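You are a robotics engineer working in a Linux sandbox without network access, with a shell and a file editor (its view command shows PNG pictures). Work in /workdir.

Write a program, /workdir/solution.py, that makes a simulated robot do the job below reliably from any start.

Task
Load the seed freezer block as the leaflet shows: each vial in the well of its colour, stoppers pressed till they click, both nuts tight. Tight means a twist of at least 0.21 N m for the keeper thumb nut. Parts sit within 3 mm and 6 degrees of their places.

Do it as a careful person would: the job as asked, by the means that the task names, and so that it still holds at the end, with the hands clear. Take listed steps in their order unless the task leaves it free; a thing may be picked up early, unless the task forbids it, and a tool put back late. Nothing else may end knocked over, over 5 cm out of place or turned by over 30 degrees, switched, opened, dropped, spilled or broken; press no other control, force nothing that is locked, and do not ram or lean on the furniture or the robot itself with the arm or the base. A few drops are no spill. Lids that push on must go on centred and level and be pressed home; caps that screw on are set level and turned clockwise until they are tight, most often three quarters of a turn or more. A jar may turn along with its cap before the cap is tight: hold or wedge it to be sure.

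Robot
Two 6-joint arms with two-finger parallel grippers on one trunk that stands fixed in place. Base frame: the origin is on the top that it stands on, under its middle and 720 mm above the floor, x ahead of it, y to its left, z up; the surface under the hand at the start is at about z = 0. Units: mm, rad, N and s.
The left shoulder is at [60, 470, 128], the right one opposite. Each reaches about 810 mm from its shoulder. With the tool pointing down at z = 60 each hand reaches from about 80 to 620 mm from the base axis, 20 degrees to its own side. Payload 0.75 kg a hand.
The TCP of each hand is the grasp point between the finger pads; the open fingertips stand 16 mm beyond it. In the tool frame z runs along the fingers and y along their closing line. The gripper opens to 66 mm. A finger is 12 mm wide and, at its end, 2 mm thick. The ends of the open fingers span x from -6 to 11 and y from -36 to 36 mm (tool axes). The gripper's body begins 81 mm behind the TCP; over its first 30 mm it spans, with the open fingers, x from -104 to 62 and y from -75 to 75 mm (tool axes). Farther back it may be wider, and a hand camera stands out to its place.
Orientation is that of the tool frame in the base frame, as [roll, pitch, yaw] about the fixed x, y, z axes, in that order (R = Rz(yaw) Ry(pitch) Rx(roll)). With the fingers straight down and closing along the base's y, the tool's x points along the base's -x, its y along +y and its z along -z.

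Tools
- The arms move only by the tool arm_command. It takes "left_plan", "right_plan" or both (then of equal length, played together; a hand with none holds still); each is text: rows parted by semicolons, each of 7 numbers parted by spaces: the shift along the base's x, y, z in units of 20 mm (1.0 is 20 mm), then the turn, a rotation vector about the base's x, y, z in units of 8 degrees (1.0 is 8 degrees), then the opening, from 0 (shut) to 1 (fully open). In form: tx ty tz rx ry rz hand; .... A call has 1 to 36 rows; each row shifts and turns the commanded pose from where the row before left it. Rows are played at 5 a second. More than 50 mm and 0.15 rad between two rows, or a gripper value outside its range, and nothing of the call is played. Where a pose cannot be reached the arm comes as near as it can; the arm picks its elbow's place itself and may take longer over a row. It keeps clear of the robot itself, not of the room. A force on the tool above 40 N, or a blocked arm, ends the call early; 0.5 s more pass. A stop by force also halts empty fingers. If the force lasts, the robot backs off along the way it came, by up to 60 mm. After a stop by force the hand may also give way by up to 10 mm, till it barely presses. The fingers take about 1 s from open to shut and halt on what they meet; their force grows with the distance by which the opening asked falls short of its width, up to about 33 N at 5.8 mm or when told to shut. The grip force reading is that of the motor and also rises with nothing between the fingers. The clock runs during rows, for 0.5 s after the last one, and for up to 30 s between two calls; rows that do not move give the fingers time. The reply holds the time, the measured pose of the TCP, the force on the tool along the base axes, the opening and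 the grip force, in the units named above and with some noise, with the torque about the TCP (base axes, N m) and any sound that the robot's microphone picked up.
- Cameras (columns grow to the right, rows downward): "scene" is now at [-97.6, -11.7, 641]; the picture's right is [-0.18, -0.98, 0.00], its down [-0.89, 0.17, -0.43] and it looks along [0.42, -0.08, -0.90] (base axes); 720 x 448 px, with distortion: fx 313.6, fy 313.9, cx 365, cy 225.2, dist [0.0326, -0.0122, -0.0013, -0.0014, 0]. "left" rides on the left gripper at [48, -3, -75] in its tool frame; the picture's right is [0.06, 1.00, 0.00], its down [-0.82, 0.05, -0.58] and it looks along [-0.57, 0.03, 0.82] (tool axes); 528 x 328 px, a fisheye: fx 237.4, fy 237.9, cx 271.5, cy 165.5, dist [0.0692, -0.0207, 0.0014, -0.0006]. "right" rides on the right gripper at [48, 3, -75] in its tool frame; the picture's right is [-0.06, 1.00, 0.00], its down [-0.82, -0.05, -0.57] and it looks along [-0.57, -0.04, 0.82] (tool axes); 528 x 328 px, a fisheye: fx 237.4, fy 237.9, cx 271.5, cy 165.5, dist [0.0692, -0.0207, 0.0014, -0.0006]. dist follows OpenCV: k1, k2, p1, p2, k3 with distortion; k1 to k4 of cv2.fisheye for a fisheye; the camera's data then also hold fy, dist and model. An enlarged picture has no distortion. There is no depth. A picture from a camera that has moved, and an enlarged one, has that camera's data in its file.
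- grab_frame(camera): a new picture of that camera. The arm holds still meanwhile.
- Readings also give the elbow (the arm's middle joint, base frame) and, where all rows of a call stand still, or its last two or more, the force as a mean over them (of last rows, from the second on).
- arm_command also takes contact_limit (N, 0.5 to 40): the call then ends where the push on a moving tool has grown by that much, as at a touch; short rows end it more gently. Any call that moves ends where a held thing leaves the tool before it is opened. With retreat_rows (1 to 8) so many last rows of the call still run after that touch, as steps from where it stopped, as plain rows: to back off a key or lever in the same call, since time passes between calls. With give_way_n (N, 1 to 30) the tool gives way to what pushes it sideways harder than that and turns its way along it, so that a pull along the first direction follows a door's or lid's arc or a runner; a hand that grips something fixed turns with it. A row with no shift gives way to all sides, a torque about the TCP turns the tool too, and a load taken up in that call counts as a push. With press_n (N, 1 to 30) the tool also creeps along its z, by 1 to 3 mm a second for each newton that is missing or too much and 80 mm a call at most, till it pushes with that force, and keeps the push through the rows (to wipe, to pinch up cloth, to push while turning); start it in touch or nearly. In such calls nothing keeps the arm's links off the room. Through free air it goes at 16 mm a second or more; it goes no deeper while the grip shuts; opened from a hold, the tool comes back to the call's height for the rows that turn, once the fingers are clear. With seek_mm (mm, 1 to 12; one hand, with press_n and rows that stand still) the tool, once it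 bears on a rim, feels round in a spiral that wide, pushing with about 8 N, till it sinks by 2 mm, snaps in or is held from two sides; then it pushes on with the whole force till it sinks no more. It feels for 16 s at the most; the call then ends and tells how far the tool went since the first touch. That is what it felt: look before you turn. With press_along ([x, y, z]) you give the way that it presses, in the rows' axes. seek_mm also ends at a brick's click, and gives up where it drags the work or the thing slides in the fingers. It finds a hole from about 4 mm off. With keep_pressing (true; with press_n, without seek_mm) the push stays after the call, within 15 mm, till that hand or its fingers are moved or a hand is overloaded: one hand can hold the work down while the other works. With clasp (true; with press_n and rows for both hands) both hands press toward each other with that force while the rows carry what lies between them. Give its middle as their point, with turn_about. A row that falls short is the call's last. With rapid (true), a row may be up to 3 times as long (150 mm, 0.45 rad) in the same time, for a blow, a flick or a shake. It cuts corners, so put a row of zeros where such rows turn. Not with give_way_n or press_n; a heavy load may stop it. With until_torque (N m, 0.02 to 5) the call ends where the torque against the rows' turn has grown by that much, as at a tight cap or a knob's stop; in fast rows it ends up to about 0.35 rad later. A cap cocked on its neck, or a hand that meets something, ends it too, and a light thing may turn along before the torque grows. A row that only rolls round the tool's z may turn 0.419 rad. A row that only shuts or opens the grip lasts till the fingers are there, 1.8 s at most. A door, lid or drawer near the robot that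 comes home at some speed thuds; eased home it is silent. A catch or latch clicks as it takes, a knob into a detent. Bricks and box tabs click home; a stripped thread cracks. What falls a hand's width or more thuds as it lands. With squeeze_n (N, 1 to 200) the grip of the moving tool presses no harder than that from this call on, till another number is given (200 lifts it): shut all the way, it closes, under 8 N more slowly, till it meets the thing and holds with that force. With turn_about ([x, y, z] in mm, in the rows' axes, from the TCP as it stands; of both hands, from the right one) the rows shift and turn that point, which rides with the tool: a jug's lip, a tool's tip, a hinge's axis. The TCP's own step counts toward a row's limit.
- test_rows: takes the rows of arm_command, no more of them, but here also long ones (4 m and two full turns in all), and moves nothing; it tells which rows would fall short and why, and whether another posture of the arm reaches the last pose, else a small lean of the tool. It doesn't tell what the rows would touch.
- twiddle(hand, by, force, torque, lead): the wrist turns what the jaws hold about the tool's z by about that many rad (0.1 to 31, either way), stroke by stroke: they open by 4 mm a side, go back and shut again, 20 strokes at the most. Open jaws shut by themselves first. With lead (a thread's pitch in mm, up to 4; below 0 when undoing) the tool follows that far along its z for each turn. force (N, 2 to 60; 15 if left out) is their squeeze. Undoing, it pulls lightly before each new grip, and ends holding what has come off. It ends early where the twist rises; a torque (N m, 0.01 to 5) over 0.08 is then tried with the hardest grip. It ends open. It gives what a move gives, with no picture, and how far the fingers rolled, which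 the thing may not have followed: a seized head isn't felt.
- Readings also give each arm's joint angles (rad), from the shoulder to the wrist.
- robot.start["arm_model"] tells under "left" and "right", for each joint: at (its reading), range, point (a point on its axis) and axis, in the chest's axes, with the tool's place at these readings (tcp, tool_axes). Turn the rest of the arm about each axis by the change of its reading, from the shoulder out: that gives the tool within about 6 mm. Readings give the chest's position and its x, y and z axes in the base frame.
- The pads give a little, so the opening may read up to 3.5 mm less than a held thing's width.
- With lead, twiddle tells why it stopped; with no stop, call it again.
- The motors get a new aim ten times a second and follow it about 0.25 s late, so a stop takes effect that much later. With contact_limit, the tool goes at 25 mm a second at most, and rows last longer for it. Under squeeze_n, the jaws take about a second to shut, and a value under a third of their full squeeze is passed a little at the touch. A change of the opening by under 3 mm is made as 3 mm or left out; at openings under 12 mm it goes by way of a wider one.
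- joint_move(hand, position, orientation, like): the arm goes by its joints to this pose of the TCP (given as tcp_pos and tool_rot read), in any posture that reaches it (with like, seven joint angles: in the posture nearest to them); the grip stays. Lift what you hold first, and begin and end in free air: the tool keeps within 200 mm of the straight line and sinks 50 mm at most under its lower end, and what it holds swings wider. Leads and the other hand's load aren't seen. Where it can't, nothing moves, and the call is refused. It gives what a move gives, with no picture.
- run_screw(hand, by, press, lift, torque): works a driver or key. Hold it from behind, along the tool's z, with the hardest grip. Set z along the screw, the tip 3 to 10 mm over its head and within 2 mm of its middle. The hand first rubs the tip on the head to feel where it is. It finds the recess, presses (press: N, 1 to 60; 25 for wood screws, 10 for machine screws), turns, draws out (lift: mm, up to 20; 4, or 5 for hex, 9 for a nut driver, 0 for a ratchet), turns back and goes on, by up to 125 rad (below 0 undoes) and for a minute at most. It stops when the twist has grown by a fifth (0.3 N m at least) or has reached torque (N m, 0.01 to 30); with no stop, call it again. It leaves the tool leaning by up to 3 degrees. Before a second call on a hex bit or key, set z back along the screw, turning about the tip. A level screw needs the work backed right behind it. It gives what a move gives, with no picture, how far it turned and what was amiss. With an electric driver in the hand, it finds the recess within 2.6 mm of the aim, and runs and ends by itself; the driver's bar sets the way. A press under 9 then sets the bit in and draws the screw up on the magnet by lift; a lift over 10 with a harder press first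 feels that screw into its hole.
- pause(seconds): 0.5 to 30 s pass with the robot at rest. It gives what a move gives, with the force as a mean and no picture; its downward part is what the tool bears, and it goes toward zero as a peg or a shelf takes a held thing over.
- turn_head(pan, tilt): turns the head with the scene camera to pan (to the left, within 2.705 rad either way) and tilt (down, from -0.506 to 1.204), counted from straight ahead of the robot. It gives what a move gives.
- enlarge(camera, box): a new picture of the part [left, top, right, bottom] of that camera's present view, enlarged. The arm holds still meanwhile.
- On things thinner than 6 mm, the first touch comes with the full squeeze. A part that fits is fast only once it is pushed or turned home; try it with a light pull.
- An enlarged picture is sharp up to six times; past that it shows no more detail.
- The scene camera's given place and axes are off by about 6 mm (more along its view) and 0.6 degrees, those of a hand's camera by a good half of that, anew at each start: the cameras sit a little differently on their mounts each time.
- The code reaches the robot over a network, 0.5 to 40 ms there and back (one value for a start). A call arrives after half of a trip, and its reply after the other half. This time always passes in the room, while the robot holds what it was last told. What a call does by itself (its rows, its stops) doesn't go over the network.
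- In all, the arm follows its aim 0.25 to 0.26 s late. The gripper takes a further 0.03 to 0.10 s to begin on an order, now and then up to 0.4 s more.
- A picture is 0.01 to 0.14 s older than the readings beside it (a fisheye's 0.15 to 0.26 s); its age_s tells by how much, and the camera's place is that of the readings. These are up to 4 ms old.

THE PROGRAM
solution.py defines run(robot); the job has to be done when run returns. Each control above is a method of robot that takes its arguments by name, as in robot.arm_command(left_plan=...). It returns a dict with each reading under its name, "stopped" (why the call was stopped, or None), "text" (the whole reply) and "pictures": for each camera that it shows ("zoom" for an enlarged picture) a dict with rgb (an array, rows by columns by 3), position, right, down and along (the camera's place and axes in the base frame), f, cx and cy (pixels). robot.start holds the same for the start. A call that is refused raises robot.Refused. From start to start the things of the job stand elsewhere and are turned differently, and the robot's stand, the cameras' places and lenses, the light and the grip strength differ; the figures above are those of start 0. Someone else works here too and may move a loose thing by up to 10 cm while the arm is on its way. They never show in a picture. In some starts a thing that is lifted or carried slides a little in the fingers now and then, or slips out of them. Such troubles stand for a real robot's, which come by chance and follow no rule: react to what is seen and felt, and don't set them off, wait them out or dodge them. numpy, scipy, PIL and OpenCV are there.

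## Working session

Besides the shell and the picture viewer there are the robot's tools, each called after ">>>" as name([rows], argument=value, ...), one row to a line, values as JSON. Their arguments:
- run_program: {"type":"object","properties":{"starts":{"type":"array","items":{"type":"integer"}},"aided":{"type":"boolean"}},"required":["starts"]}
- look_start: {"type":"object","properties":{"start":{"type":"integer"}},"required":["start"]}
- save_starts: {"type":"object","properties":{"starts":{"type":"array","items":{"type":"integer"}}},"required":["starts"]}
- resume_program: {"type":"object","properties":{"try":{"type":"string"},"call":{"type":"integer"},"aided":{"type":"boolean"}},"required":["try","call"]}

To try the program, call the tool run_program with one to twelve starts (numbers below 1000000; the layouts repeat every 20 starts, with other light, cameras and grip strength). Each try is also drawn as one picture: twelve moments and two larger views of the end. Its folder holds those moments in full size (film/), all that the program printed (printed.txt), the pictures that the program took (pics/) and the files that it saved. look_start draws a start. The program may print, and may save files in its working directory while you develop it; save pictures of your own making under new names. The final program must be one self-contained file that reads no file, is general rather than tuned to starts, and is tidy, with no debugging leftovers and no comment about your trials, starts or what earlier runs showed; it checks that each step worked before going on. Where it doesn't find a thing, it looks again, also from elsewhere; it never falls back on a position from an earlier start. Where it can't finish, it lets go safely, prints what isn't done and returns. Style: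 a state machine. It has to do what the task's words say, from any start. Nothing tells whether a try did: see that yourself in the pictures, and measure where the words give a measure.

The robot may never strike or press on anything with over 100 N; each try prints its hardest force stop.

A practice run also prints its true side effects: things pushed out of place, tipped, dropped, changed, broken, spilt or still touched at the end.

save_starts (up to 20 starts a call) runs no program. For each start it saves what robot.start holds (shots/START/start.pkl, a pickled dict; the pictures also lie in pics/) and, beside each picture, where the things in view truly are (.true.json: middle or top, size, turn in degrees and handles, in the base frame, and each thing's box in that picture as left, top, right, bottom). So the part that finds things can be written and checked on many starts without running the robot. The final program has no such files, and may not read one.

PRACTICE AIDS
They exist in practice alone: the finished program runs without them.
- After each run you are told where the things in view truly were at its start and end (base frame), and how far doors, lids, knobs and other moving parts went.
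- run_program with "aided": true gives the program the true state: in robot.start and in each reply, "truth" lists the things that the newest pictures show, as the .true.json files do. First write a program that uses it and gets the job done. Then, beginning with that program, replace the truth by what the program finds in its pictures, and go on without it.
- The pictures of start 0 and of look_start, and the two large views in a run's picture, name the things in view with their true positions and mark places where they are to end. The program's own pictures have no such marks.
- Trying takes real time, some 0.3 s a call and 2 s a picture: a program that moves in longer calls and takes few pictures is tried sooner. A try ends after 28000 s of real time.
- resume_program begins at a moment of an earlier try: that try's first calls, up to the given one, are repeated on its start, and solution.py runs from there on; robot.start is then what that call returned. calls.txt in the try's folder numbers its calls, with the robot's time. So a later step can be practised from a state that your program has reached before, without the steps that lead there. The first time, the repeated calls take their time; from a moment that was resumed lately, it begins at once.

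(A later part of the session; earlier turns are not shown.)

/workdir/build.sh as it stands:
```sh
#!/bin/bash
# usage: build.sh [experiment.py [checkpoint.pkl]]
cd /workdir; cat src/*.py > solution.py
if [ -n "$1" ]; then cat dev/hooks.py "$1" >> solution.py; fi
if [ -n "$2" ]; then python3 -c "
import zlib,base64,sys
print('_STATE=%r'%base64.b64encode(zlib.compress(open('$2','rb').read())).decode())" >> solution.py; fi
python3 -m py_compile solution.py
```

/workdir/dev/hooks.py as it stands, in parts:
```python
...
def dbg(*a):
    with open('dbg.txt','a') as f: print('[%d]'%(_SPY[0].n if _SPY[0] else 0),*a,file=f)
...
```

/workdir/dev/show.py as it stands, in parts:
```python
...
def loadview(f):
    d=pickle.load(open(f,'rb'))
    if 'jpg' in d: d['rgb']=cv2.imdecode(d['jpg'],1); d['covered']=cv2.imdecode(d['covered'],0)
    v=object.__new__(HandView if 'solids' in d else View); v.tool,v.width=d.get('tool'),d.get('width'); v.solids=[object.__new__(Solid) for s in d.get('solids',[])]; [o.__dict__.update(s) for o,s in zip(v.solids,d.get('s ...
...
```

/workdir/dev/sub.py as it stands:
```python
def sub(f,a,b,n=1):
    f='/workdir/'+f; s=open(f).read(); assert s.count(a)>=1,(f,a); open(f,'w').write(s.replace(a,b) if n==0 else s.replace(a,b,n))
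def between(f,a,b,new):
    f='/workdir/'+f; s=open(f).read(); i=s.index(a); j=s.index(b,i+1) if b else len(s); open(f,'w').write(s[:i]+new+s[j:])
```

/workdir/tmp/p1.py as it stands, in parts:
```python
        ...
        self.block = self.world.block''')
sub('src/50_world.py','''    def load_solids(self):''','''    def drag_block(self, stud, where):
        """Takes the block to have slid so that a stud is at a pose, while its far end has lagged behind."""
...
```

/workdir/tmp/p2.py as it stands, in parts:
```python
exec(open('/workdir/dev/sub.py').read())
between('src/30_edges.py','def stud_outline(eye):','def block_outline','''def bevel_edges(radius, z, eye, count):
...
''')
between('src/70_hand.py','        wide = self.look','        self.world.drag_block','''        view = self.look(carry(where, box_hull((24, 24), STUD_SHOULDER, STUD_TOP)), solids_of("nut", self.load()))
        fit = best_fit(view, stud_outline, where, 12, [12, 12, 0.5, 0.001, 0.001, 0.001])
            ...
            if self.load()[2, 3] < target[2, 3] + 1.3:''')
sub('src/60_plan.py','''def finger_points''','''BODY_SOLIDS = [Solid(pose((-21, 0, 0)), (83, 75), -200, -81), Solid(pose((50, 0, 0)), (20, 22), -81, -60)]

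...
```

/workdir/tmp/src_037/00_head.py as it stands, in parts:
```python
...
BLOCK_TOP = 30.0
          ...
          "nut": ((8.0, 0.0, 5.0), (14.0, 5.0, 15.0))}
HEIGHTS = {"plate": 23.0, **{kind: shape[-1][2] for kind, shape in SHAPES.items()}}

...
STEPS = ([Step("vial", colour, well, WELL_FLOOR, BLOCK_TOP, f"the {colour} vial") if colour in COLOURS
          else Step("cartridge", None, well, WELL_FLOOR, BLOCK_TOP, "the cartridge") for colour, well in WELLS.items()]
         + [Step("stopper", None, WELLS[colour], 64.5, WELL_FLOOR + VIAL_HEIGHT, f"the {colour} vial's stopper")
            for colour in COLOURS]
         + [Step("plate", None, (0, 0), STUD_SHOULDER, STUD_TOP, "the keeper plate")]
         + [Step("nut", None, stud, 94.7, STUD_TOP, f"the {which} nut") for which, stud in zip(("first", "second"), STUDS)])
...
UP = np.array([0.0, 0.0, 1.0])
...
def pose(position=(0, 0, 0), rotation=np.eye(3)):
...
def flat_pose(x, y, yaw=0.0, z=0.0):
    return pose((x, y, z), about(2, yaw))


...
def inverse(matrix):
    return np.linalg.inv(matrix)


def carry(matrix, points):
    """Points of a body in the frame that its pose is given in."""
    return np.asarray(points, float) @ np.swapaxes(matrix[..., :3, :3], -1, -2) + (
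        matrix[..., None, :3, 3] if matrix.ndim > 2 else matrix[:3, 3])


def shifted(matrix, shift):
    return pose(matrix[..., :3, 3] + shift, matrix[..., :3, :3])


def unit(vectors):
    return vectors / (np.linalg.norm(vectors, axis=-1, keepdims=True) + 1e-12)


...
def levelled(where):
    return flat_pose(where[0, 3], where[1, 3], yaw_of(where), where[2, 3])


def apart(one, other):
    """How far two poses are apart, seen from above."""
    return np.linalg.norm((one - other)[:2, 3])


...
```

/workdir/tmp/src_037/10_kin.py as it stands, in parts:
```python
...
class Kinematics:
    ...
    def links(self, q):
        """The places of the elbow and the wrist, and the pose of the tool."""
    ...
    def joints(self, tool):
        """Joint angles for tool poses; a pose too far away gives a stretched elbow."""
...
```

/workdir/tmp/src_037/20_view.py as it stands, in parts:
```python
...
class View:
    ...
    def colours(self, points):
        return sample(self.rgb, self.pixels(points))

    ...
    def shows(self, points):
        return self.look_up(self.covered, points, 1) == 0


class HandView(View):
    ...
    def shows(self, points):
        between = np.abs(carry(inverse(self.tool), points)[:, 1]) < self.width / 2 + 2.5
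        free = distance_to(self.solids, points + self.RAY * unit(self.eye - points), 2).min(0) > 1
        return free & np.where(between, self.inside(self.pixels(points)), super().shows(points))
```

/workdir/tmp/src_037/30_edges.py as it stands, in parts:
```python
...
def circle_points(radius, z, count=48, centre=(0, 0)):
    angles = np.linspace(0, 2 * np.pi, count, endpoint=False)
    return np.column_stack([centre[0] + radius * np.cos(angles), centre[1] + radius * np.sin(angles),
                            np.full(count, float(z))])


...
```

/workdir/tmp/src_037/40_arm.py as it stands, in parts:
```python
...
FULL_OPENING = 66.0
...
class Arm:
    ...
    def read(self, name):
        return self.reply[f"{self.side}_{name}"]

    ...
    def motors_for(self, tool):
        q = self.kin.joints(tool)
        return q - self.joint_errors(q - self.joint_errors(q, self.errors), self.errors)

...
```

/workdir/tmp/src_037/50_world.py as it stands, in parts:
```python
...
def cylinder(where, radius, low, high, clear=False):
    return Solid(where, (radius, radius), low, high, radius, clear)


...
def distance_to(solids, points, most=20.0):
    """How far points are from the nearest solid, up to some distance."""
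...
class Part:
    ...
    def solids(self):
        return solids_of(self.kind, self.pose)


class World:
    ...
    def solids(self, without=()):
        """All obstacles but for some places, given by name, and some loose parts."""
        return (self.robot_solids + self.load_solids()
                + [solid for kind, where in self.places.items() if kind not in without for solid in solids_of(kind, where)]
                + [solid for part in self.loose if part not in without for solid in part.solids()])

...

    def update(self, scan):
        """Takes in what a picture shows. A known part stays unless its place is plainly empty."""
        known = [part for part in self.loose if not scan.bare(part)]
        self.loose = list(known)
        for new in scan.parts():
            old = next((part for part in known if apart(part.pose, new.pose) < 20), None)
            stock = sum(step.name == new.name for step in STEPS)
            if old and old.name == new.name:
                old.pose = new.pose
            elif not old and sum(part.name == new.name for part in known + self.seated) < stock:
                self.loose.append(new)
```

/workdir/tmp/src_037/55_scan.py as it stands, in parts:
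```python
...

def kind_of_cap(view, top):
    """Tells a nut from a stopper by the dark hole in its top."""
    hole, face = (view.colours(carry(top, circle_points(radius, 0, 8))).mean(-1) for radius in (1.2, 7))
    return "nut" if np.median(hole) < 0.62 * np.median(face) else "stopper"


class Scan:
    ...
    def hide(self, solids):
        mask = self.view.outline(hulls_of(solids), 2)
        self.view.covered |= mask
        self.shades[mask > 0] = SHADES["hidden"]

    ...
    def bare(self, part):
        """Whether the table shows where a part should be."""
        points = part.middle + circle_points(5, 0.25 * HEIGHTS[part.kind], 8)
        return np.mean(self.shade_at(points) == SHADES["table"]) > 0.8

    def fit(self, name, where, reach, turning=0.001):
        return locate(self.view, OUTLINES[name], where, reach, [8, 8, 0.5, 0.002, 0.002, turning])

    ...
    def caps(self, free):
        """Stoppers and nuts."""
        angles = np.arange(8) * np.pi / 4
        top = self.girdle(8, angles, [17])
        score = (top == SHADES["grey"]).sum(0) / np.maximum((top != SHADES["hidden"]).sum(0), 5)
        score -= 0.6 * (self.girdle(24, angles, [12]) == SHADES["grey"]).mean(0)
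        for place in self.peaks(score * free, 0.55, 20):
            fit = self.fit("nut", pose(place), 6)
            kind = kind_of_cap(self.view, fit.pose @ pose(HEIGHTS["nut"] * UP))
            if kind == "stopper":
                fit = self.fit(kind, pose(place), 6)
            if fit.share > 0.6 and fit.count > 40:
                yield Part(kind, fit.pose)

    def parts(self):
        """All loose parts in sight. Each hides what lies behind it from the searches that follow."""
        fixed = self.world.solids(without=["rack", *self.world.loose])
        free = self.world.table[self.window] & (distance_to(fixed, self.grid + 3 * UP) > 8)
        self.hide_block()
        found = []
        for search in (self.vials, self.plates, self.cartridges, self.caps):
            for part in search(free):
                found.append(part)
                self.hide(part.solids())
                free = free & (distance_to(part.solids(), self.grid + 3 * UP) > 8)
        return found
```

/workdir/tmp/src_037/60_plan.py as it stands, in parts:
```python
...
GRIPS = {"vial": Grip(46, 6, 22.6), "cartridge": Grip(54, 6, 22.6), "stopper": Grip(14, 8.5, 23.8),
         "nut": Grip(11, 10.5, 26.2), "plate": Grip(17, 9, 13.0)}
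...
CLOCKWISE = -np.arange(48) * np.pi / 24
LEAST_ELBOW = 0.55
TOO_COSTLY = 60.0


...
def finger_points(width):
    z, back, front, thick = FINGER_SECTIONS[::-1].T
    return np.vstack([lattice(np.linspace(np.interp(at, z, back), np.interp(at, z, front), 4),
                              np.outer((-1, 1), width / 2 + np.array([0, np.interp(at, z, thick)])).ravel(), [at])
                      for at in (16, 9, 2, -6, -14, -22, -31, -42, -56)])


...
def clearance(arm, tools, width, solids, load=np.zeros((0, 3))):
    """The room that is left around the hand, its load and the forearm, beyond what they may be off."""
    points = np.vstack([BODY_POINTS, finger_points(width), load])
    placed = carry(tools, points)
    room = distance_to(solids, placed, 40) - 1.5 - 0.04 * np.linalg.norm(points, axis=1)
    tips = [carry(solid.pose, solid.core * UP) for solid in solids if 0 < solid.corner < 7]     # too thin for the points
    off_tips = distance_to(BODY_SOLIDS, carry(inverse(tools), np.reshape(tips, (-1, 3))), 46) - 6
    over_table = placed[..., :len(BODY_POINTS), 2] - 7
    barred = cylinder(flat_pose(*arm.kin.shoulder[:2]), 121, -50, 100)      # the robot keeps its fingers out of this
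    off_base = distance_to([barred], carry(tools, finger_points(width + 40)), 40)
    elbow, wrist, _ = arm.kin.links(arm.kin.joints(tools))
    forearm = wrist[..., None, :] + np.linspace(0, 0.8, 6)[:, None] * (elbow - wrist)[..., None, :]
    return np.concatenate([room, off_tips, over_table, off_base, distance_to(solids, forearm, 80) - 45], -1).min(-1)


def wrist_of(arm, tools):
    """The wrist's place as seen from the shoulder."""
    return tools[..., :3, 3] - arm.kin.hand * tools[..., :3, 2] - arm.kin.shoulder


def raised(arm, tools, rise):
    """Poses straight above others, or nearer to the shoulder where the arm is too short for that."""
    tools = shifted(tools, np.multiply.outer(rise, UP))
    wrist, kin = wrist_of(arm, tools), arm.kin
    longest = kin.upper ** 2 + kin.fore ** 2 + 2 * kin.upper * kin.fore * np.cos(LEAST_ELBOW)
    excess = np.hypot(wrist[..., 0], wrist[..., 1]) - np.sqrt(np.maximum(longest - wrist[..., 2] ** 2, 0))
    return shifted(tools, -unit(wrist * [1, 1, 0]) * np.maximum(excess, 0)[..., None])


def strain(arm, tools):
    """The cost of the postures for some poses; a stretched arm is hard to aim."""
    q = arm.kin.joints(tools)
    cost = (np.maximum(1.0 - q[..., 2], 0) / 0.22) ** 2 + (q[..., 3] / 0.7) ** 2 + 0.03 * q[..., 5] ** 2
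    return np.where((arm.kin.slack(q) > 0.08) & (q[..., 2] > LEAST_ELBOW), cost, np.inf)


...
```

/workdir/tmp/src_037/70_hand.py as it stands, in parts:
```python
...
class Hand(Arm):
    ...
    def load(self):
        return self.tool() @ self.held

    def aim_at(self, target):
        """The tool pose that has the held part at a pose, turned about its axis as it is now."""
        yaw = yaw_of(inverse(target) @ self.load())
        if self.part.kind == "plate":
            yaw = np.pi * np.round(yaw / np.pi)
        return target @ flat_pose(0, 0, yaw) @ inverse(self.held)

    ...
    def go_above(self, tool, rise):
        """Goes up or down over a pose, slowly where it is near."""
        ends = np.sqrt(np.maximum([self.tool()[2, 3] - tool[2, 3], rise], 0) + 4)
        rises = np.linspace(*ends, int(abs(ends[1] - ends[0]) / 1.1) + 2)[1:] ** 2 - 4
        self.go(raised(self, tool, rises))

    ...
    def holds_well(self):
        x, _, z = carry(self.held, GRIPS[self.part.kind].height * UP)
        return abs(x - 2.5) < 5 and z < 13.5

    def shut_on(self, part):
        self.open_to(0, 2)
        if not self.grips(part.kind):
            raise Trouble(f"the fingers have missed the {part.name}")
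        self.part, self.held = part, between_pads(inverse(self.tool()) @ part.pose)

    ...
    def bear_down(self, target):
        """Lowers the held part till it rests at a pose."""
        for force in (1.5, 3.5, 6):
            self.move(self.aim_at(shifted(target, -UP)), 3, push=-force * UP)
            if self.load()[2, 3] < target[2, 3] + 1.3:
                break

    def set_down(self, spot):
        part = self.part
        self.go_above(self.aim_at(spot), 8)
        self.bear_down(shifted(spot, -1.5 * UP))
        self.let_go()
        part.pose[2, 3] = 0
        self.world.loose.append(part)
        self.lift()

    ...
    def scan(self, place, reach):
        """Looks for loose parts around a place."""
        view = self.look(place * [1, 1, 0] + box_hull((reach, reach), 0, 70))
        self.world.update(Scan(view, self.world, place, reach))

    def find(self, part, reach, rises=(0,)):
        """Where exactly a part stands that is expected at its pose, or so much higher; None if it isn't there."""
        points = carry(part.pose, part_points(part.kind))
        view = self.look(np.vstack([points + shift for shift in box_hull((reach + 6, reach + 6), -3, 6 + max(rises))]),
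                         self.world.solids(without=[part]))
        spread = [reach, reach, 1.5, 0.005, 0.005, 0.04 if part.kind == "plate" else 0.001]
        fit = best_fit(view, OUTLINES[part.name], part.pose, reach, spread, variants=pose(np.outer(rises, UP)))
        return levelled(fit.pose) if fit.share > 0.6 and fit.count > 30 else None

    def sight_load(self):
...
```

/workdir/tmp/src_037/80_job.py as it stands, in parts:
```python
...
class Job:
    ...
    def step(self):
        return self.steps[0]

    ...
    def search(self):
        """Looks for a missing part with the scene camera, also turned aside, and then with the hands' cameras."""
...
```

```bash
cd /workdir && python3 - <<'E'
exec(open('dev/sub.py').read())
sub('src/60_plan.py','''    barred = cylinder(flat_pose(*arm.kin.shoulder[:2]), 121, -50, 100)      # the robot keeps its fingers out of this
    off_base = distance_to([barred], carry(tools, finger_points(width + 40)), 40)
    elbow, wrist, _ = arm.kin.links(arm.kin.joints(tools))
''','''    elbow, wrist, as_read = arm.kin.links(arm.motors_for(tools))
    barred = cylinder(flat_pose(*arm.kin.shoulder[:2]), 117, 24, 92)      # the robot keeps its fingers out of this
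    off_base = 2 * distance_to([barred], carry(as_read, finger_points(FULL_OPENING)))
''')
between('src/60_plan.py','def raised(','def strain(','''def raised(arm, tools, rise):
    """Poses straight above others; but drawn in where the arm is too short for that, and out where its base is near."""
    tools = shifted(tools, np.multiply.outer(rise, UP))
    wrist, kin = wrist_of(arm, tools), arm.kin
    longest = kin.upper ** 2 + kin.fore ** 2 + 2 * kin.upper * kin.fore * np.cos(LEAST_ELBOW)
    excess = np.hypot(wrist[..., 0], wrist[..., 1]) - np.sqrt(np.maximum(longest - wrist[..., 2] ** 2, 0))
    lack = np.minimum(LEAST_REACH - np.linalg.norm(tools[..., :2, 3] - kin.shoulder[:2], axis=-1), rise)
    return shifted(tools, unit(wrist * [1, 1, 0]) * (np.maximum(lack, 0) - np.maximum(excess, 0))[..., None])


''')
sub('src/60_plan.py','LEAST_ELBOW = 0.55\n','LEAST_ELBOW = 0.55\nLEAST_REACH = 145.0\n')
between('src/50_world.py','    def update(self, scan):',None,'''    def update(self, scan):
        """Takes in what a picture shows. A known part stays unless its place is plainly empty."""
        known = [part for part in self.loose if not scan.bare(part)]
        self.loose = list(known)
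        for new in scan.parts():
            old = next((part for part in known if apart(part.pose, new.pose) < 20), None)
            stock = sum(step.name == new.name for step in STEPS)
            if old and old.name == new.name:
                old.pose = new.pose
            elif old in self.loose and {old.kind, new.kind} == set(CAPS):
                self.loose[self.loose.index(old)] = new
            elif not old and sum(part.name == new.name for part in known + self.seated) < stock:
                self.loose.append(new)


''')
sub('src/00_head.py','''HEIGHTS = {''','''CAPS = ("stopper", "nut")       # which look alike from afar
HEIGHTS = {''')
sub('src/55_scan.py','''            for part in search(free):
                found.append(part)
                self.hide(part.solids())
                free = free & (distance_to(part.solids(), self.grid + 3 * UP) > 8)
''','''            for part in search(free):
                if all(apart(part.pose, other.pose) > 20 for other in found):
                    found.append(part)
                    self.hide(part.solids())
                    free = free & (distance_to(part.solids(), self.grid + 3 * UP) > 8)
''')
sub('src/55_scan.py','''def kind_of_cap(view, top):
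    """Tells a nut from a stopper by the dark hole in its top."""
    hole, face = (view.colours(carry(top, circle_points(radius, 0, 8))).mean(-1) for radius in (1.2, 7))
''','''def kind_of_cap(view, part):
    """Tells a nut from a stopper by the dark hole in its top."""
    hole, face = (view.colours(carry(part.pose, circle_points(radius, HEIGHTS[part.kind], 8))).mean(-1)
                  for radius in (1.2, 7))
''')
sub('src/55_scan.py','kind_of_cap(self.view, fit.pose @ pose(HEIGHTS["nut"] * UP))','kind_of_cap(self.view, Part("nut", fit.pose))')
sub('src/70_hand.py','''        return levelled(fit.pose) if fit.share > 0.6 and fit.count > 30 else None
''','''        if part.kind in CAPS and part.pose[2, 3] < BLOCK_TOP and kind_of_cap(view, Part(part.kind, fit.pose)) != part.kind:
            return None
        return levelled(fit.pose) if fit.share > 0.6 and fit.count > 30 else None
''')
sub('src/70_hand.py','''        x, _, z = carry(self.held, GRIPS[self.part.kind].height * UP)
        return abs(x - 2.5) < 5 and z < 13.5
''','''        grip = GRIPS[self.part.kind]
        x, _, z = carry(self.held, grip.height * UP)
        return abs(x - 2.5) < 5 and z < 13.5 and not self.holds_deep()

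    def holds_deep(self):
        """Whether the part has been pushed so far into the fingers that their tips are in its way."""
        return carry(inverse(self.held), finger_points(0))[:, 2].min() < TIPS_CLEAR[self.part.kind]
''')
E
grep -n "holds_well" src/*.py; cat dev/slides.py | head -30
```

```text
src/70_hand.py:70:    def holds_well(self):
src/80_job.py:270:                return self.fastening() if hand.holds_well() else "release"
import sys,re,numpy as np
for f in sys.argv[1:]:
    st=''
    for l in open(f+'/dbg.txt'):
        if '==' in l: st=l.split('t=')[0].split('== ')[1]
        m=re.search(r'chg \[([^\]]*)\]',l)
        if m:
            c=np.array(m.group(1).split(),float)
            if np.linalg.norm(c[:3])>2.6 or np.abs(c[3:]).max()>3: print(f[5:],st,l.strip()[:140])
```

```bash
cd /workdir && python3 - <<'E'
exec(open('dev/sub.py').read())
between('src/70_hand.py','        grip = GRIPS[self.part.kind]\n        x, _, z','    def shut_on(','''        x, _, z = carry(self.held, GRIPS[self.part.kind].height * UP)
        return abs(x - 2.5) < 5 and 2 < z < 13.5

''')
sub('src/70_hand.py','''        part = self.part
        self.go_above(self.aim_at(spot), 8)
        self.bear_down(shifted(spot, -1.5 * UP))
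''','''        """Puts the held part on the table, as far as the fingertips leave room for that."""
        part, tips = self.part, carry(self.aim_at(spot), finger_points(0))[:, 2].min()
        self.go_above(self.aim_at(spot), 8 - min(tips, 0))
        self.bear_down(shifted(spot, max(-1.5, 2 - tips) * UP))
''')
E
python3 dev/t8.py 30 4 2>&1 | tail; python3 - <<'E'
# grip widths and the hole test on all close-ups
exec(open('/workdir/dev/show.py').read().split("if __name__")[0])
import re,collections
W=collections.defaultdict(list)
for f in glob.glob('/workdir/runs/03[37]_*/dbg.txt'):
    for m in re.finditer(r'load (\w+) chg.* w (\S+)',open(f).read()): W[m.group(1)].append(float(m.group(2)))
for k,v in W.items(): print(k,len(v),np.percentile(v,[0,1,10,50,90,99,100]))
Rr=collections.defaultdict(list)
for f in sorted(glob.glob('/workdir/runs/037_*/v_*_find.pkl')):
    d=pickle.load(open(f,'rb'))
    if d['kind'] in CAPS and d['where'][2,3]<30:
        v,d=loadview(f); hole,face=(v.colours(carry(d['fit'],circle_points(r,HEIGHTS[d['kind']],8))).mean(-1) for r in(1.2,7)); Rr[d['kind']].append(np.median(hole)/np.median(face))
for k,v in Rr.items(): print(k,len(v),np.sort(v)[:6],np.sort(v)[-6:])
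E
```

```text
  stroke right tilt 0.00 len 5.5
  stroke left tilt 0.00 len 5.5
  6s
== 4 calib [8, 8]
  the red vial's stopper       left 17.8 tilt 0.62 take c13.8 e1.31 cl-3 put c0.8 e1.52 cl4 [604. 253.]  
  the keeper plate             left 12.1 tilt 0.52 take c6.4 e0.64 cl0 put c0.5 e1.70 cl14 [548.  52.] RELAY [150. -12.] 
  the keeper plate             right 6.0 tilt 0.42 take c0.3 e1.47 cl31 put c1.1 e0.78 cl20 [ 558. -352.] RELAY [102. 156.] 
  stroke left tilt 0.42 len 1.8
  stroke left tilt 0.00 len 5.6
  11s
vial 592 [22.2 22.3 22.3 22.4 22.6 22.8 22.8]
cartridge 88 [22.3 22.3 22.3 22.4 22.6 22.6 22.6]
stopper 614 [22.8 22.8 22.9 23.2 24.1 25.6 26.4]
plate 85 [13.2 13.2 13.3 13.3 13.3 13.5 13.5]
nut 222 [25.7  25.7  25.8  26.4  26.9  27.24 28.  ]
stopper 165 [0.09 0.1  0.12 0.92 0.92 0.92] [1.05 1.05 1.06 1.07 1.09 1.11]
nut 46 [0.02 0.02 0.02 0.03 0.03 0.03] [0.11 0.12 0.13 0.13 0.18 0.32]
```

```bash
cd /workdir && ./build.sh dev/trace.py
```

```text
(no output)
```

>>> run_program(starts=[50,52,58,60,64,66,67,68,70,71,77,79], aided=true)

```text
start 50: the program ran to its end; ended at 1287 s after 797 calls; force stops 0; side effects: none; picture: runs/039_start50/film.png
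truly, at the start (base frame, mm): seed freezer block middle [407.0, -38.0, 50.0], turned 92.0 degrees; seed vial middle [91.0, 269.0, 31.0], turned 168.0 degrees; seed vial middle [57.0, 147.0, 31.0], turned 114.0 degrees; seed vial middle [402.0, 135.0, 31.0], turned -46.0 degrees; seed vial middle [201.0, -96.0, 31.0], turned -33.0 degrees; seed vial middle [414.0, 273.0, 31.0], turned 60.0 degrees; seed vial middle [139.0, 63.0, 31.0], turned 17.0 degrees; seed vial middle [107.0, 12.0, 31.0], turned 147.0 degrees; silica gel cartridge middle [127.0, 114.0, 36.0], turned 46.0 degrees; keeper plate middle [437.0, -450.0, 12.0], turned 97.0 degrees; stopper middle [44.0, -346.0, 10.0], turned 4.0 degrees; stopper middle [283.0, -171.0, 10.0], turned 82.0 degrees; stopper middle [126.0, -196.0, 10.0], turned 82.0 degrees; stopper middle [28.0, -123.0, 10.0], turned -13.0 degrees; stopper middle [333.0, -356.0, 10.0], turned -59.0 degrees; stopper middle [171.0, -189.0, 10.0], turned -11.0 degrees
truly, at the end (base frame, mm): seed freezer block middle [407.0, -37.0, 50.0], turned 92.0 degrees; seed vial middle [434.0, -105.0, 41.0], turned 133.0 degrees; seed vial middle [431.0, -60.0, 41.0], turned 131.0 degrees; seed vial middle [430.0, -13.0, 41.0], turned -22.0 degrees; seed vial middle [428.0, 33.0, 41.0], turned 14.0 degrees; seed vial middle [385.0, -107.0, 41.0], turned 174.0 degrees; seed vial middle [384.0, -61.0, 41.0], turned 4.0 degrees; seed vial middle [382.0, -16.0, 41.0], turned 14.0 degrees; silica gel cartridge middle [380.0, 31.0, 46.0], turned 40.0 degrees; keeper plate middle [407.0, -38.0, 96.0], turned 92.0 degrees; stopper middle [428.0, 33.0, 74.0], turned 172.0 degrees; stopper middle [385.0, -107.0, 74.0], turned 76.0 degrees; stopper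 middle [431.0, -60.0, 74.0], turned 56.0 degrees; stopper middle [430.0, -13.0, 74.0], turned -64.0 degrees; stopper middle [434.0, -105.0, 74.0], turned -34.0 degrees; stopper middle [382.0, -16.0, 74.0], turned -8.0 degrees
The block is loaded.

start 52: the program ran to its end; ended at 1310 s after 831 calls; force stops 0; side effects: none; picture: runs/039_start52/film.png
truly, at the start (base frame, mm): seed freezer block middle [378.0, -23.0, 50.0], turned -96.0 degrees; seed vial middle [459.0, 322.0, 31.0], turned -106.0 degrees; seed vial middle [463.0, 167.0, 31.0], turned 41.0 degrees; seed vial middle [478.0, -124.0, 31.0], turned 83.0 degrees; seed vial middle [169.0, 92.0, 31.0], turned -142.0 degrees; seed vial middle [253.0, -127.0, 31.0], turned -77.0 degrees; seed vial middle [457.0, 224.0, 31.0], turned 146.0 degrees; seed vial middle [253.0, 141.0, 31.0], turned -70.0 degrees; silica gel cartridge middle [384.0, 412.0, 36.0], turned -82.0 degrees; keeper plate middle [521.0, -302.0, 12.0], turned -92.0 degrees; stopper middle [216.0, -376.0, 10.0], turned -9.0 degrees; stopper middle [429.0, -223.0, 10.0], turned 106.0 degrees; stopper middle [146.0, -27.0, 10.0], turned 158.0 degrees; stopper middle [302.0, -301.0, 10.0], turned -102.0 degrees; stopper middle [508.0, -78.0, 10.0], turned 141.0 degrees; stopper middle [185.0, -131.0, 10.0], turned -84.0 degrees
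truly, at the end (base frame, mm): seed freezer block middle [377.0, -23.0, 50.0], turned -96.0 degrees; seed vial middle [360.0, 48.0, 41.0], turned -51.0 degrees; seed vial middle [355.0, 3.0, 41.0], turned -25.0 degrees; seed vial middle [350.0, -43.0, 41.0], turned 84.0 degrees; seed vial middle [345.0, -89.0, 41.0], turned -80.0 degrees; seed vial middle [408.0, 43.0, 41.0], turned -84.0 degrees; seed vial middle [403.0, -3.0, 41.0], turned 72.0 degrees; seed vial middle [398.0, -49.0, 41.0], turned -89.0 degrees; silica gel cartridge middle [393.0, -95.0, 46.0], turned 2.0 degrees; keeper plate middle [376.0, -24.0, 96.0], turned -96.0 degrees; stopper middle [350.0, -43.0, 74.0], turned 13.0 degrees; stopper middle [403.0, -3.0, 74.0], turned 123.0 degrees; stopper middle [360.0, 48.0, 74.0], turned -179.0 degrees; stopper middle [355.0, 3.0, 74.0], turned -79.0 degrees; stopper middle [345.0, -89.0, 74.0], turned 135.0 degrees; stopper middle [398.0, -49.0, 74.0], turned -104.0 degrees
The block is loaded.

start 58: the program ran to its end; ended at 1300 s after 816 calls; force stops 0; side effects: none; picture: runs/039_start58/film.png
truly, at the start (base frame, mm): seed freezer block middle [150.0, -29.0, 50.0], turned -84.0 degrees; seed vial middle [336.0, 179.0, 31.0], turned -138.0 degrees; seed vial middle [138.0, 315.0, 31.0], turned -148.0 degrees; seed vial middle [488.0, 413.0, 31.0], turned 43.0 degrees; seed vial middle [387.0, 410.0, 31.0], turned 162.0 degrees; seed vial middle [454.0, 21.0, 31.0], turned 77.0 degrees; seed vial middle [535.0, 245.0, 31.0], turned -97.0 degrees; seed vial middle [275.0, -18.0, 31.0], turned -127.0 degrees; silica gel cartridge middle [352.0, 61.0, 36.0], turned 17.0 degrees; keeper plate middle [446.0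, -206.0, 12.0], turned 101.0 degrees; stopper middle [287.0, -94.0, 10.0], turned -81.0 degrees; stopper middle [100.0, -239.0, 10.0], turned 36.0 degrees; stopper middle [66.0, -305.0, 10.0], turned 114.0 degrees; stopper middle [329.0, -18.0, 10.0], turned 64.0 degrees; stopper middle [258.0, -339.0, 10.0], turned -97.0 degrees; stopper middle [379.0, -40.0, 10.0], turned -106.0 degrees
truly, at the end (base frame, mm): seed freezer block middle [150.0, -29.0, 50.0], turned -85.0 degrees; seed vial middle [119.0, 38.0, 41.0], turned -50.0 degrees; seed vial middle [124.0, -9.0, 41.0], turned -150.0 degrees; seed vial middle [128.0, -54.0, 41.0], turned -20.0 degrees; seed vial middle [133.0, -99.0, 41.0], turned 115.0 degrees; seed vial middle [167.0, 42.0, 41.0], turned 38.0 degrees; seed vial middle [171.0, -4.0, 41.0], turned 126.0 degrees; seed vial middle [176.0, -49.0, 41.0], turned -115.0 degrees; silica gel cartridge middle [180.0, -96.0, 46.0], turned -8.0 degrees; keeper plate middle [150.0, -30.0, 96.0], turned 95.0 degrees; stopper middle [167.0, 42.0, 74.0], turned -60.0 degrees; stopper middle [176.0, -49.0, 74.0], turned 34.0 degrees; stopper middle [133.0, -99.0, 74.0], turned 102.0 degrees; stopper middle [171.0, -4.0, 74.0], turned 84.0 degrees; stopper middle [128.0, -54.0, 74.0], turned -46.0 degrees; stopper middle [124.0, -9.0, 74.0], turned -79.0 degrees
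While fitting the blue vial's stopper: the right arm finds no free way
The block is loaded.

start 60: the program ran to its end; ended at 1256 s after 765 calls; force stops 0; side effects: none; picture: runs/039_start60/film.png
truly, at the start (base frame, mm): seed freezer block middle [317.0, -83.0, 50.0], turned 109.0 degrees; seed vial middle [486.0, -145.0, 31.0], turned -50.0 degrees; seed vial middle [318.0, 388.0, 31.0], turned -95.0 degrees; seed vial middle [548.0, 189.0, 31.0], turned -68.0 degrees; seed vial middle [198.0, 148.0, 31.0], turned -114.0 degrees; seed vial middle [420.0, 309.0, 31.0], turned 73.0 degrees; seed vial middle [459.0, -5.0, 31.0], turned -104.0 degrees; seed vial middle [137.0, 196.0, 31.0], turned 137.0 degrees; silica gel cartridge middle [472.0, 137.0, 36.0], turned 101.0 degrees; keeper plate middle [573.0, -390.0, 12.0], turned -150.0 degrees; stopper middle [207.0, -434.0, 10.0], turned 174.0 degrees; stopper middle [540.0, -147.0, 10.0], turned -80.0 degrees; stopper middle [251.0, -261.0, 10.0], turned 67.0 degrees; stopper middle [260.0, -351.0, 10.0], turned -11.0 degrees; stopper middle [389.0, -361.0, 10.0], turned -118.0 degrees; stopper middle [382.0, -272.0, 10.0], turned 165.0 degrees
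truly, at the end (base frame, mm): seed freezer block middle [316.0, -83.0, 50.0], turned 109.0 degrees; seed vial middle [362.0, -140.0, 41.0], turned -40.0 degrees; seed vial middle [346.0, -97.0, 41.0], turned -158.0 degrees; seed vial middle [331.0, -54.0, 41.0], turned -140.0 degrees; seed vial middle [317.0, -9.0, 41.0], turned -44.0 degrees; seed vial middle [317.0, -156.0, 41.0], turned -178.0 degrees; seed vial middle [301.0, -113.0, 41.0], turned 111.0 degrees; seed vial middle [287.0, -68.0, 41.0], turned 157.0 degrees; silica gel cartridge middle [271.0, -25.0, 46.0], turned 67.0 degrees; keeper plate middle [316.0, -83.0, 96.0], turned -72.0 degrees; stopper middle [331.0, -54.0, 74.0], turned -77.0 degrees; stopper middle [287.0, -68.0, 74.0], turned -45.0 degrees; stopper middle [317.0, -156.0, 74.0], turned 72.0 degrees; stopper middle [346.0, -97.0, 74.0], turned 8.0 degrees; stopper middle [362.0, -140.0, 74.0], turned -91.0 degrees; stopper middle [301.0, -113.0, 74.0], turned -168.0 degrees
The block is loaded.

start 64: the program ran to its end; ended at 1691 s after 1138 calls; force stops 0; side effects: none; picture: runs/039_start64/film.png
truly, at the start (base frame, mm): seed freezer block middle [375.0, 76.0, 50.0], turned 172.0 degrees; seed vial middle [276.0, 424.0, 31.0], turned 120.0 degrees; seed vial middle [157.0, 88.0, 31.0], turned -83.0 degrees; seed vial middle [167.0, 245.0, 31.0], turned -173.0 degrees; seed vial middle [559.0, 122.0, 31.0], turned 15.0 degrees; seed vial middle [568.0, 223.0, 31.0], turned -105.0 degrees; seed vial middle [209.0, 82.0, 31.0], turned 33.0 degrees; seed vial middle [489.0, 253.0, 31.0], turned 0.0 degrees; silica gel cartridge middle [573.0, 282.0, 36.0], turned -164.0 degrees; keeper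 plate middle [559.0, -351.0, 12.0], turned 163.0 degrees; stopper middle [311.0, -285.0, 10.0], turned -115.0 degrees; stopper middle [230.0, -134.0, 10.0], turned -29.0 degrees; stopper middle [223.0, -77.0, 10.0], turned 143.0 degrees; stopper middle [329.0, -192.0, 10.0], turned 109.0 degrees; stopper middle [551.0, -86.0, 10.0], turned 38.0 degrees; stopper middle [455.0, -95.0, 10.0], turned 35.0 degrees
truly, at the end (base frame, mm): seed freezer block middle [375.0, 80.0, 50.0], turned 174.0 degrees; seed vial middle [446.0, 96.0, 41.0], turned 50.0 degrees; seed vial middle [401.0, 101.0, 41.0], turned -51.0 degrees; seed vial middle [355.0, 107.0, 41.0], turned -156.0 degrees; seed vial middle [309.0, 111.0, 41.0], turned -129.0 degrees; seed vial middle [441.0, 49.0, 41.0], turned -132.0 degrees; seed vial middle [395.0, 53.0, 41.0], turned 49.0 degrees; seed vial middle [349.0, 58.0, 41.0], turned -26.0 degrees; silica gel cartridge middle [304.0, 64.0, 46.0], turned 53.0 degrees; keeper plate middle [374.0, 81.0, 96.0], turned 174.0 degrees; stopper middle [309.0, 111.0, 74.0], turned 49.0 degrees; stopper middle [401.0, 101.0, 74.0], turned 3.0 degrees; stopper middle [395.0, 53.0, 74.0], turned 166.0 degrees; stopper middle [446.0, 96.0, 74.0], turned -88.0 degrees; stopper middle [355.0, 107.0, 74.0], turned 62.0 degrees; stopper middle [441.0, 49.0, 74.0], turned 50.0 degrees
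While fitting the first nut: the nut isn't where it was
The block is loaded.

start 66: the program ran to its end; ended at 542 s after 454 calls; force stops 1, the hardest at 40 N; side effects: none; picture: runs/039_start66/film.png
truly, at the start (base frame, mm): seed freezer block middle [383.0, -37.0, 50.0], turned -90.0 degrees; seed vial middle [262.0, 387.0, 31.0], turned 149.0 degrees; seed vial middle [212.0, 256.0, 31.0], turned 156.0 degrees; seed vial middle [475.0, 200.0, 31.0], turned -130.0 degrees; seed vial middle [285.0, -70.0, 31.0], turned -47.0 degrees; seed vial middle [486.0, 44.0, 31.0], turned -146.0 degrees; seed vial middle [551.0, -66.0, 31.0], turned -95.0 degrees; seed vial middle [509.0, 309.0, 31.0], turned -15.0 degrees; silica gel cartridge middle [546.0, 29.0, 36.0], turned 23.0 degrees; keeper plate middle [433.0, -448.0, 12.0], turned 113.0 degrees; stopper middle [201.0, 81.0, 10.0], turned 136.0 degrees; stopper middle [514.0, -249.0, 10.0], turned -73.0 degrees; stopper middle [370.0, -262.0, 10.0], turned -52.0 degrees; stopper middle [548.0, -156.0, 10.0], turned -67.0 degrees; stopper middle [551.0, -18.0, 10.0], turned 96.0 degrees; stopper middle [497.0, -17.0, 10.0], turned 146.0 degrees
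truly, at the end (base frame, mm): seed freezer block middle [382.0, -35.0, 50.0], turned -90.0 degrees; seed vial middle [358.0, 35.0, 41.0], turned 178.0 degrees; seed vial middle [358.0, -11.0, 41.0], turned 147.0 degrees; seed vial middle [358.0, -57.0, 41.0], turned -169.0 degrees; seed vial middle [285.0, -70.0, 31.0], turned -47.0 degrees; seed vial middle [407.0, 34.0, 41.0], turned -125.0 degrees; seed vial middle [406.0, -13.0, 41.0], turned -80.0 degrees; seed vial middle [407.0, -59.0, 41.0], turned -70.0 degrees; silica gel cartridge middle [406.0, -104.0, 46.0], turned 10.0 degrees; keeper plate middle [433.0, -448.0, 12.0], turned 113.0 degrees; stopper middle [201.0, 81.0, 10.0], turned 136.0 degrees; stopper middle [514.0, -249.0, 10.0], turned -73.0 degrees; stopper middle [370.0, -262.0, 10.0], turned -52.0 degrees; stopper middle [548.0, -156.0, 10.0], turned -67.0 degrees; stopper middle [551.0, -18.0, 10.0], turned 96.0 degrees; stopper middle [497.0, -17.0, 10.0], turned 146.0 degrees
While fitting the cartridge: the left arm was stopped by a force
While fitting the yellow vial: the yellow vial isn't on its seat
While fitting the yellow vial: no yellow vial is to be seen
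While fitting the yellow vial: no yellow vial is to be seen
Not done: the yellow vial, the green vial, the purple vial's stopper, the orange vial's stopper, the pink vial's stopper, the red vial's stopper, the blue vial's stopper, the yellow vial's stopper, the green vial's stopper, the keeper plate, the first nut, the second nut

start 67: the program ran to its end; ended at 1305 s after 815 calls; force stops 0; side effects: none; picture: runs/039_start67/film.png
truly, at the start (base frame, mm): seed freezer block middle [430.0, -28.0, 50.0], turned -62.0 degrees; seed vial middle [180.0, 300.0, 31.0], turned -165.0 degrees; seed vial middle [451.0, 238.0, 31.0], turned 106.0 degrees; seed vial middle [272.0, 374.0, 31.0], turned 139.0 degrees; seed vial middle [270.0, 151.0, 31.0], turned -84.0 degrees; seed vial middle [154.0, 57.0, 31.0], turned -11.0 degrees; seed vial middle [258.0, 36.0, 31.0], turned 130.0 degrees; seed vial middle [274.0, -70.0, 31.0], turned 15.0 degrees; silica gel cartridge middle [178.0, 239.0, 36.0], turned -30.0 degrees; keeper plate middle [584.0, -383.0, 12.0], turned 31.0 degrees; stopper middle [161.0, -155.0, 10.0], turned 98.0 degrees; stopper middle [255.0, -241.0, 10.0], turned 68.0 degrees; stopper middle [279.0, -121.0, 10.0], turned 59.0 degrees; stopper middle [211.0, -109.0, 10.0], turned 92.0 degrees; stopper middle [234.0, -290.0, 10.0], turned 7.0 degrees; stopper middle [355.0, -310.0, 10.0], turned 141.0 degrees
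truly, at the end (base frame, mm): seed freezer block middle [428.0, -30.0, 50.0], turned -64.0 degrees; seed vial middle [376.0, 22.0, 41.0], turned 132.0 degrees; seed vial middle [397.0, -19.0, 41.0], turned 109.0 degrees; seed vial middle [417.0, -61.0, 41.0], turned -29.0 degrees; seed vial middle [437.0, -102.0, 41.0], turned -103.0 degrees; seed vial middle [419.0, 43.0, 41.0], turned -2.0 degrees; seed vial middle [440.0, 2.0, 41.0], turned 128.0 degrees; seed vial middle [460.0, -39.0, 41.0], turned 18.0 degrees; silica gel cartridge middle [480.0, -81.0, 46.0], turned -51.0 degrees; keeper plate middle [428.0, -31.0, 96.0], turned 116.0 degrees; stopper middle [376.0, 22.0, 74.0], turned 86.0 degrees; stopper middle [437.0, -102.0, 74.0], turned 60.0 degrees; stopper middle [440.0, 2.0, 74.0], turned 54.0 degrees; stopper middle [419.0, 43.0, 74.0], turned 117.0 degrees; stopper middle [397.0, -19.0, 74.0], turned 10.0 degrees; stopper middle [460.0, -39.0, 74.0], turned 144.0 degrees
While fitting the green vial's stopper: the stopper isn't where it was
The block is loaded.

start 68: the program ran to its end; ended at 1217 s after 760 calls; force stops 0; side effects: none; picture: runs/039_start68/film.png
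truly, at the start (base frame, mm): seed freezer block middle [189.0, -10.0, 50.0], turned 114.0 degrees; seed vial middle [554.0, 127.0, 31.0], turned -8.0 degrees; seed vial middle [343.0, 48.0, 31.0], turned -82.0 degrees; seed vial middle [533.0, 56.0, 31.0], turned -76.0 degrees; seed vial middle [348.0, 96.0, 31.0], turned -158.0 degrees; seed vial middle [462.0, 370.0, 31.0], turned -63.0 degrees; seed vial middle [464.0, 310.0, 31.0], turned -163.0 degrees; seed vial middle [520.0, 222.0, 31.0], turned 156.0 degrees; silica gel cartridge middle [398.0, 346.0, 36.0], turned -11.0 degrees; keeper plate middle [526.0, -153.0, 12.0], turned 98.0 degrees; stopper middle [392.0, -103.0, 10.0], turned 140.0 degrees; stopper middle [233.0, -264.0, 10.0], turned -68.0 degrees; stopper middle [428.0, -429.0, 10.0], turned -35.0 degrees; stopper middle [380.0, -284.0, 10.0], turned -92.0 degrees; stopper middle [514.0, -365.0, 10.0], turned -129.0 degrees; stopper middle [137.0, -209.0, 10.0], turned -85.0 degrees
truly, at the end (base frame, mm): seed freezer block middle [190.0, -10.0, 50.0], turned 113.0 degrees; seed vial middle [239.0, -63.0, 41.0], turned -83.0 degrees; seed vial middle [221.0, -21.0, 41.0], turned -106.0 degrees; seed vial middle [203.0, 21.0, 41.0], turned -128.0 degrees; seed vial middle [185.0, 63.0, 41.0], turned -91.0 degrees; seed vial middle [195.0, -82.0, 41.0], turned -122.0 degrees; seed vial middle [177.0, -41.0, 41.0], turned 144.0 degrees; seed vial middle [159.0, 2.0, 41.0], turned 104.0 degrees; silica gel cartridge middle [141.0, 44.0, 46.0], turned -71.0 degrees; keeper plate middle [190.0, -11.0, 96.0], turned 113.0 degrees; stopper middle [177.0, -41.0, 74.0], turned 172.0 degrees; stopper middle [195.0, -82.0, 74.0], turned -44.0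 degrees; stopper middle [203.0, 21.0, 74.0], turned 34.0 degrees; stopper middle [159.0, 2.0, 74.0], turned -45.0 degrees; stopper middle [221.0, -21.0, 74.0], turned -68.0 degrees; stopper middle [185.0, 63.0, 74.0], turned -85.0 degrees
The block is loaded.

start 70: the program ran to its end; ended at 1312 s after 813 calls; force stops 0; side effects: none; picture: runs/039_start70/film.png
truly, at the start (base frame, mm): seed freezer block middle [407.0, -38.0, 50.0], turned 92.0 degrees; seed vial middle [91.0, 269.0, 31.0], turned 168.0 degrees; seed vial middle [57.0, 147.0, 31.0], turned 114.0 degrees; seed vial middle [402.0, 135.0, 31.0], turned -46.0 degrees; seed vial middle [201.0, -96.0, 31.0], turned -33.0 degrees; seed vial middle [414.0, 273.0, 31.0], turned 60.0 degrees; seed vial middle [139.0, 63.0, 31.0], turned 17.0 degrees; seed vial middle [107.0, 12.0, 31.0], turned 147.0 degrees; silica gel cartridge middle [127.0, 114.0, 36.0], turned 46.0 degrees; keeper plate middle [437.0, -450.0, 12.0], turned 97.0 degrees; stopper middle [44.0, -346.0, 10.0], turned 4.0 degrees; stopper middle [283.0, -171.0, 10.0], turned 82.0 degrees; stopper middle [126.0, -196.0, 10.0], turned 82.0 degrees; stopper middle [28.0, -123.0, 10.0], turned -13.0 degrees; stopper middle [333.0, -356.0, 10.0], turned -59.0 degrees; stopper middle [171.0, -189.0, 10.0], turned -11.0 degrees
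truly, at the end (base frame, mm): seed freezer block middle [406.0, -37.0, 50.0], turned 92.0 degrees; seed vial middle [432.0, -105.0, 41.0], turned 132.0 degrees; seed vial middle [432.0, -59.0, 41.0], turned 138.0 degrees; seed vial middle [430.0, -13.0, 41.0], turned -32.0 degrees; seed vial middle [427.0, 32.0, 41.0], turned 5.0 degrees; seed vial middle [385.0, -107.0, 41.0], turned 173.0 degrees; seed vial middle [383.0, -62.0, 41.0], turned 5.0 degrees; seed vial middle [382.0, -16.0, 41.0], turned 9.0 degrees; silica gel cartridge middle [380.0, 31.0, 46.0], turned 40.0 degrees; keeper plate middle [406.0, -38.0, 96.0], turned 92.0 degrees; stopper middle [427.0, 32.0, 74.0], turned 162.0 degrees; stopper middle [385.0, -107.0, 74.0], turned 71.0 degrees; stopper middle [432.0, -59.0, 74.0], turned 55.0 degrees; stopper middle [430.0, -13.0, 74.0], turned -71.0 degrees; stopper middle [432.0, -105.0, 74.0], turned -34.0 degrees; stopper middle [382.0, -16.0, 74.0], turned -2.0 degrees
The block is loaded.

start 71: the program ran to its end; ended at 1357 s after 854 calls; force stops 0; side effects: none; picture: runs/039_start71/film.png
truly, at the start (base frame, mm): seed freezer block middle [390.0, -29.0, 50.0], turned -92.0 degrees; seed vial middle [422.0, 156.0, 37.0], turned 53.0 degrees; seed vial middle [398.0, 379.0, 31.0], turned 131.0 degrees; seed vial middle [255.0, 32.0, 31.0], turned 70.0 degrees; seed vial middle [170.0, 305.0, 31.0], turned -37.0 degrees; seed vial middle [504.0, 34.0, 31.0], turned 161.0 degrees; seed vial middle [398.0, 325.0, 31.0], turned -28.0 degrees; seed vial middle [288.0, 156.0, 31.0], turned 100.0 degrees; silica gel cartridge middle [494.0, 83.0, 36.0], turned -127.0 degrees; keeper plate middle [603.0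, -437.0, 12.0], turned 161.0 degrees; stopper middle [352.0, -440.0, 10.0], turned -23.0 degrees; stopper middle [260.0, -402.0, 10.0], turned -115.0 degrees; stopper middle [255.0, -346.0, 10.0], turned -52.0 degrees; stopper middle [516.0, -198.0, 10.0], turned -41.0 degrees; stopper middle [521.0, -135.0, 10.0], turned 45.0 degrees; stopper middle [232.0, -163.0, 10.0], turned -128.0 degrees
truly, at the end (base frame, mm): seed freezer block middle [389.0, -29.0, 50.0], turned -92.0 degrees; seed vial middle [368.0, 41.0, 41.0], turned -52.0 degrees; seed vial middle [366.0, -5.0, 41.0], turned 115.0 degrees; seed vial middle [364.0, -50.0, 41.0], turned 46.0 degrees; seed vial middle [362.0, -97.0, 41.0], turned -42.0 degrees; seed vial middle [415.0, 40.0, 41.0], turned 137.0 degrees; seed vial middle [414.0, -6.0, 41.0], turned 115.0 degrees; seed vial middle [411.0, -53.0, 41.0], turned 74.0 degrees; silica gel cartridge middle [411.0, -99.0, 47.0], turned -114.0 degrees; keeper plate middle [389.0, -28.0, 96.0], turned -92.0 degrees; stopper middle [364.0, -50.0, 74.0], turned 28.0 degrees; stopper middle [366.0, -5.0, 74.0], turned -91.0 degrees; stopper middle [368.0, 41.0, 74.0], turned -31.0 degrees; stopper middle [414.0, -6.0, 74.0], turned -12.0 degrees; stopper middle [415.0, 40.0, 74.0], turned 33.0 degrees; stopper middle [411.0, -53.0, 74.0], turned -139.0 degrees
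While fitting the purple vial's stopper: the stopper isn't where it was
The block is loaded.

start 77: the program ran to its end; ended at 1257 s after 805 calls; force stops 0; side effects: none; picture: runs/039_start77/film.png
truly, at the start (base frame, mm): seed freezer block middle [263.0, 54.0, 50.0], turned -94.0 degrees; seed vial middle [284.0, 313.0, 37.0], turned -132.0 degrees; seed vial middle [468.0, 224.0, 31.0], turned 104.0 degrees; seed vial middle [109.0, 303.0, 31.0], turned 22.0 degrees; seed vial middle [188.0, 333.0, 31.0], turned 17.0 degrees; seed vial middle [461.0, 361.0, 31.0], turned -156.0 degrees; seed vial middle [440.0, -66.0, 31.0], turned -31.0 degrees; seed vial middle [403.0, 81.0, 31.0], turned -50.0 degrees; silica gel cartridge middle [406.0, 134.0, 36.0], turned -167.0 degrees; keeper plate middle [477.0, -346.0, 12.0], turned 92.0 degrees; stopper middle [112.0, 49.0, 10.0], turned -67.0 degrees; stopper middle [306.0, -229.0, 10.0], turned 21.0 degrees; stopper middle [317.0, -141.0, 10.0], turned -11.0 degrees; stopper middle [488.0, 125.0, 10.0], turned 1.0 degrees; stopper middle [98.0, -20.0, 10.0], turned 141.0 degrees; stopper middle [452.0, -16.0, 10.0], turned 130.0 degrees
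truly, at the end (base frame, mm): seed freezer block middle [263.0, 54.0, 50.0], turned -94.0 degrees; seed vial middle [243.0, 125.0, 41.0], turned -68.0 degrees; seed vial middle [240.0, 80.0, 41.0], turned 10.0 degrees; seed vial middle [237.0, 33.0, 41.0], turned 25.0 degrees; seed vial middle [234.0, -13.0, 41.0], turned -9.0 degrees; seed vial middle [290.0, 122.0, 41.0], turned 162.0 degrees; seed vial middle [288.0, 76.0, 41.0], turned -13.0 degrees; seed vial middle [285.0, 30.0, 41.0], turned -61.0 degrees; silica gel cartridge middle [282.0, -16.0, 46.0], turned 166.0 degrees; keeper plate middle [262.0, 54.0, 96.0], turned 86.0 degrees; stopper middle [290.0, 122.0, 74.0], turned -40.0 degrees; stopper middle [237.0, 33.0, 74.0], turned 47.0 degrees; stopper middle [285.0, 30.0, 74.0], turned 7.0 degrees; stopper middle [243.0, 125.0, 74.0], turned -26.0 degrees; stopper middle [240.0, 80.0, 74.0], turned 125.0 degrees; stopper middle [234.0, -13.0, 74.0], turned 149.0 degrees
The block is loaded.

start 79: the program ran to its end; ended at 1204 s after 731 calls; force stops 1, the hardest at 40 N; side effects: none; picture: runs/039_start79/film.png
truly, at the start (base frame, mm): seed freezer block middle [330.0, 130.0, 50.0], turned -90.0 degrees; seed vial middle [545.0, 91.0, 31.0], turned 43.0 degrees; seed vial middle [211.0, 257.0, 31.0], turned 76.0 degrees; seed vial middle [539.0, 258.0, 31.0], turned 111.0 degrees; seed vial middle [516.0, 142.0, 31.0], turned 76.0 degrees; seed vial middle [240.0, -1.0, 31.0], turned 138.0 degrees; seed vial middle [153.0, 83.0, 31.0], turned -40.0 degrees; seed vial middle [418.0, 349.0, 31.0], turned 49.0 degrees; silica gel cartridge middle [430.0, 419.0, 36.0], turned 171.0 degrees; keeper plate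 middle [497.0, -151.0, 12.0], turned -84.0 degrees; stopper middle [426.0, 168.0, 10.0], turned 177.0 degrees; stopper middle [263.0, -118.0, 10.0], turned 116.0 degrees; stopper middle [184.0, -94.0, 10.0], turned 28.0 degrees; stopper middle [114.0, -226.0, 10.0], turned 93.0 degrees; stopper middle [132.0, 137.0, 10.0], turned 10.0 degrees; stopper middle [163.0, -15.0, 10.0], turned 89.0 degrees
truly, at the end (base frame, mm): seed freezer block middle [329.0, 130.0, 50.0], turned -91.0 degrees; seed vial middle [306.0, 199.0, 41.0], turned 124.0 degrees; seed vial middle [305.0, 153.0, 41.0], turned -14.0 degrees; seed vial middle [305.0, 107.0, 41.0], turned 148.0 degrees; seed vial middle [304.0, 62.0, 41.0], turned -82.0 degrees; seed vial middle [353.0, 198.0, 41.0], turned 168.0 degrees; seed vial middle [353.0, 153.0, 41.0], turned -24.0 degrees; seed vial middle [353.0, 107.0, 41.0], turned 19.0 degrees; silica gel cartridge middle [352.0, 61.0, 46.0], turned 104.0 degrees; keeper plate middle [328.0, 129.0, 96.0], turned -91.0 degrees; stopper middle [353.0, 107.0, 74.0], turned -169.0 degrees; stopper middle [305.0, 107.0, 74.0], turned 130.0 degrees; stopper middle [306.0, 199.0, 74.0], turned 56.0 degrees; stopper middle [304.0, 62.0, 74.0], turned 69.0 degrees; stopper middle [353.0, 198.0, 74.0], turned 48.0 degrees; stopper middle [305.0, 153.0, 74.0], turned 4.0 degrees
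The block is loaded.
```

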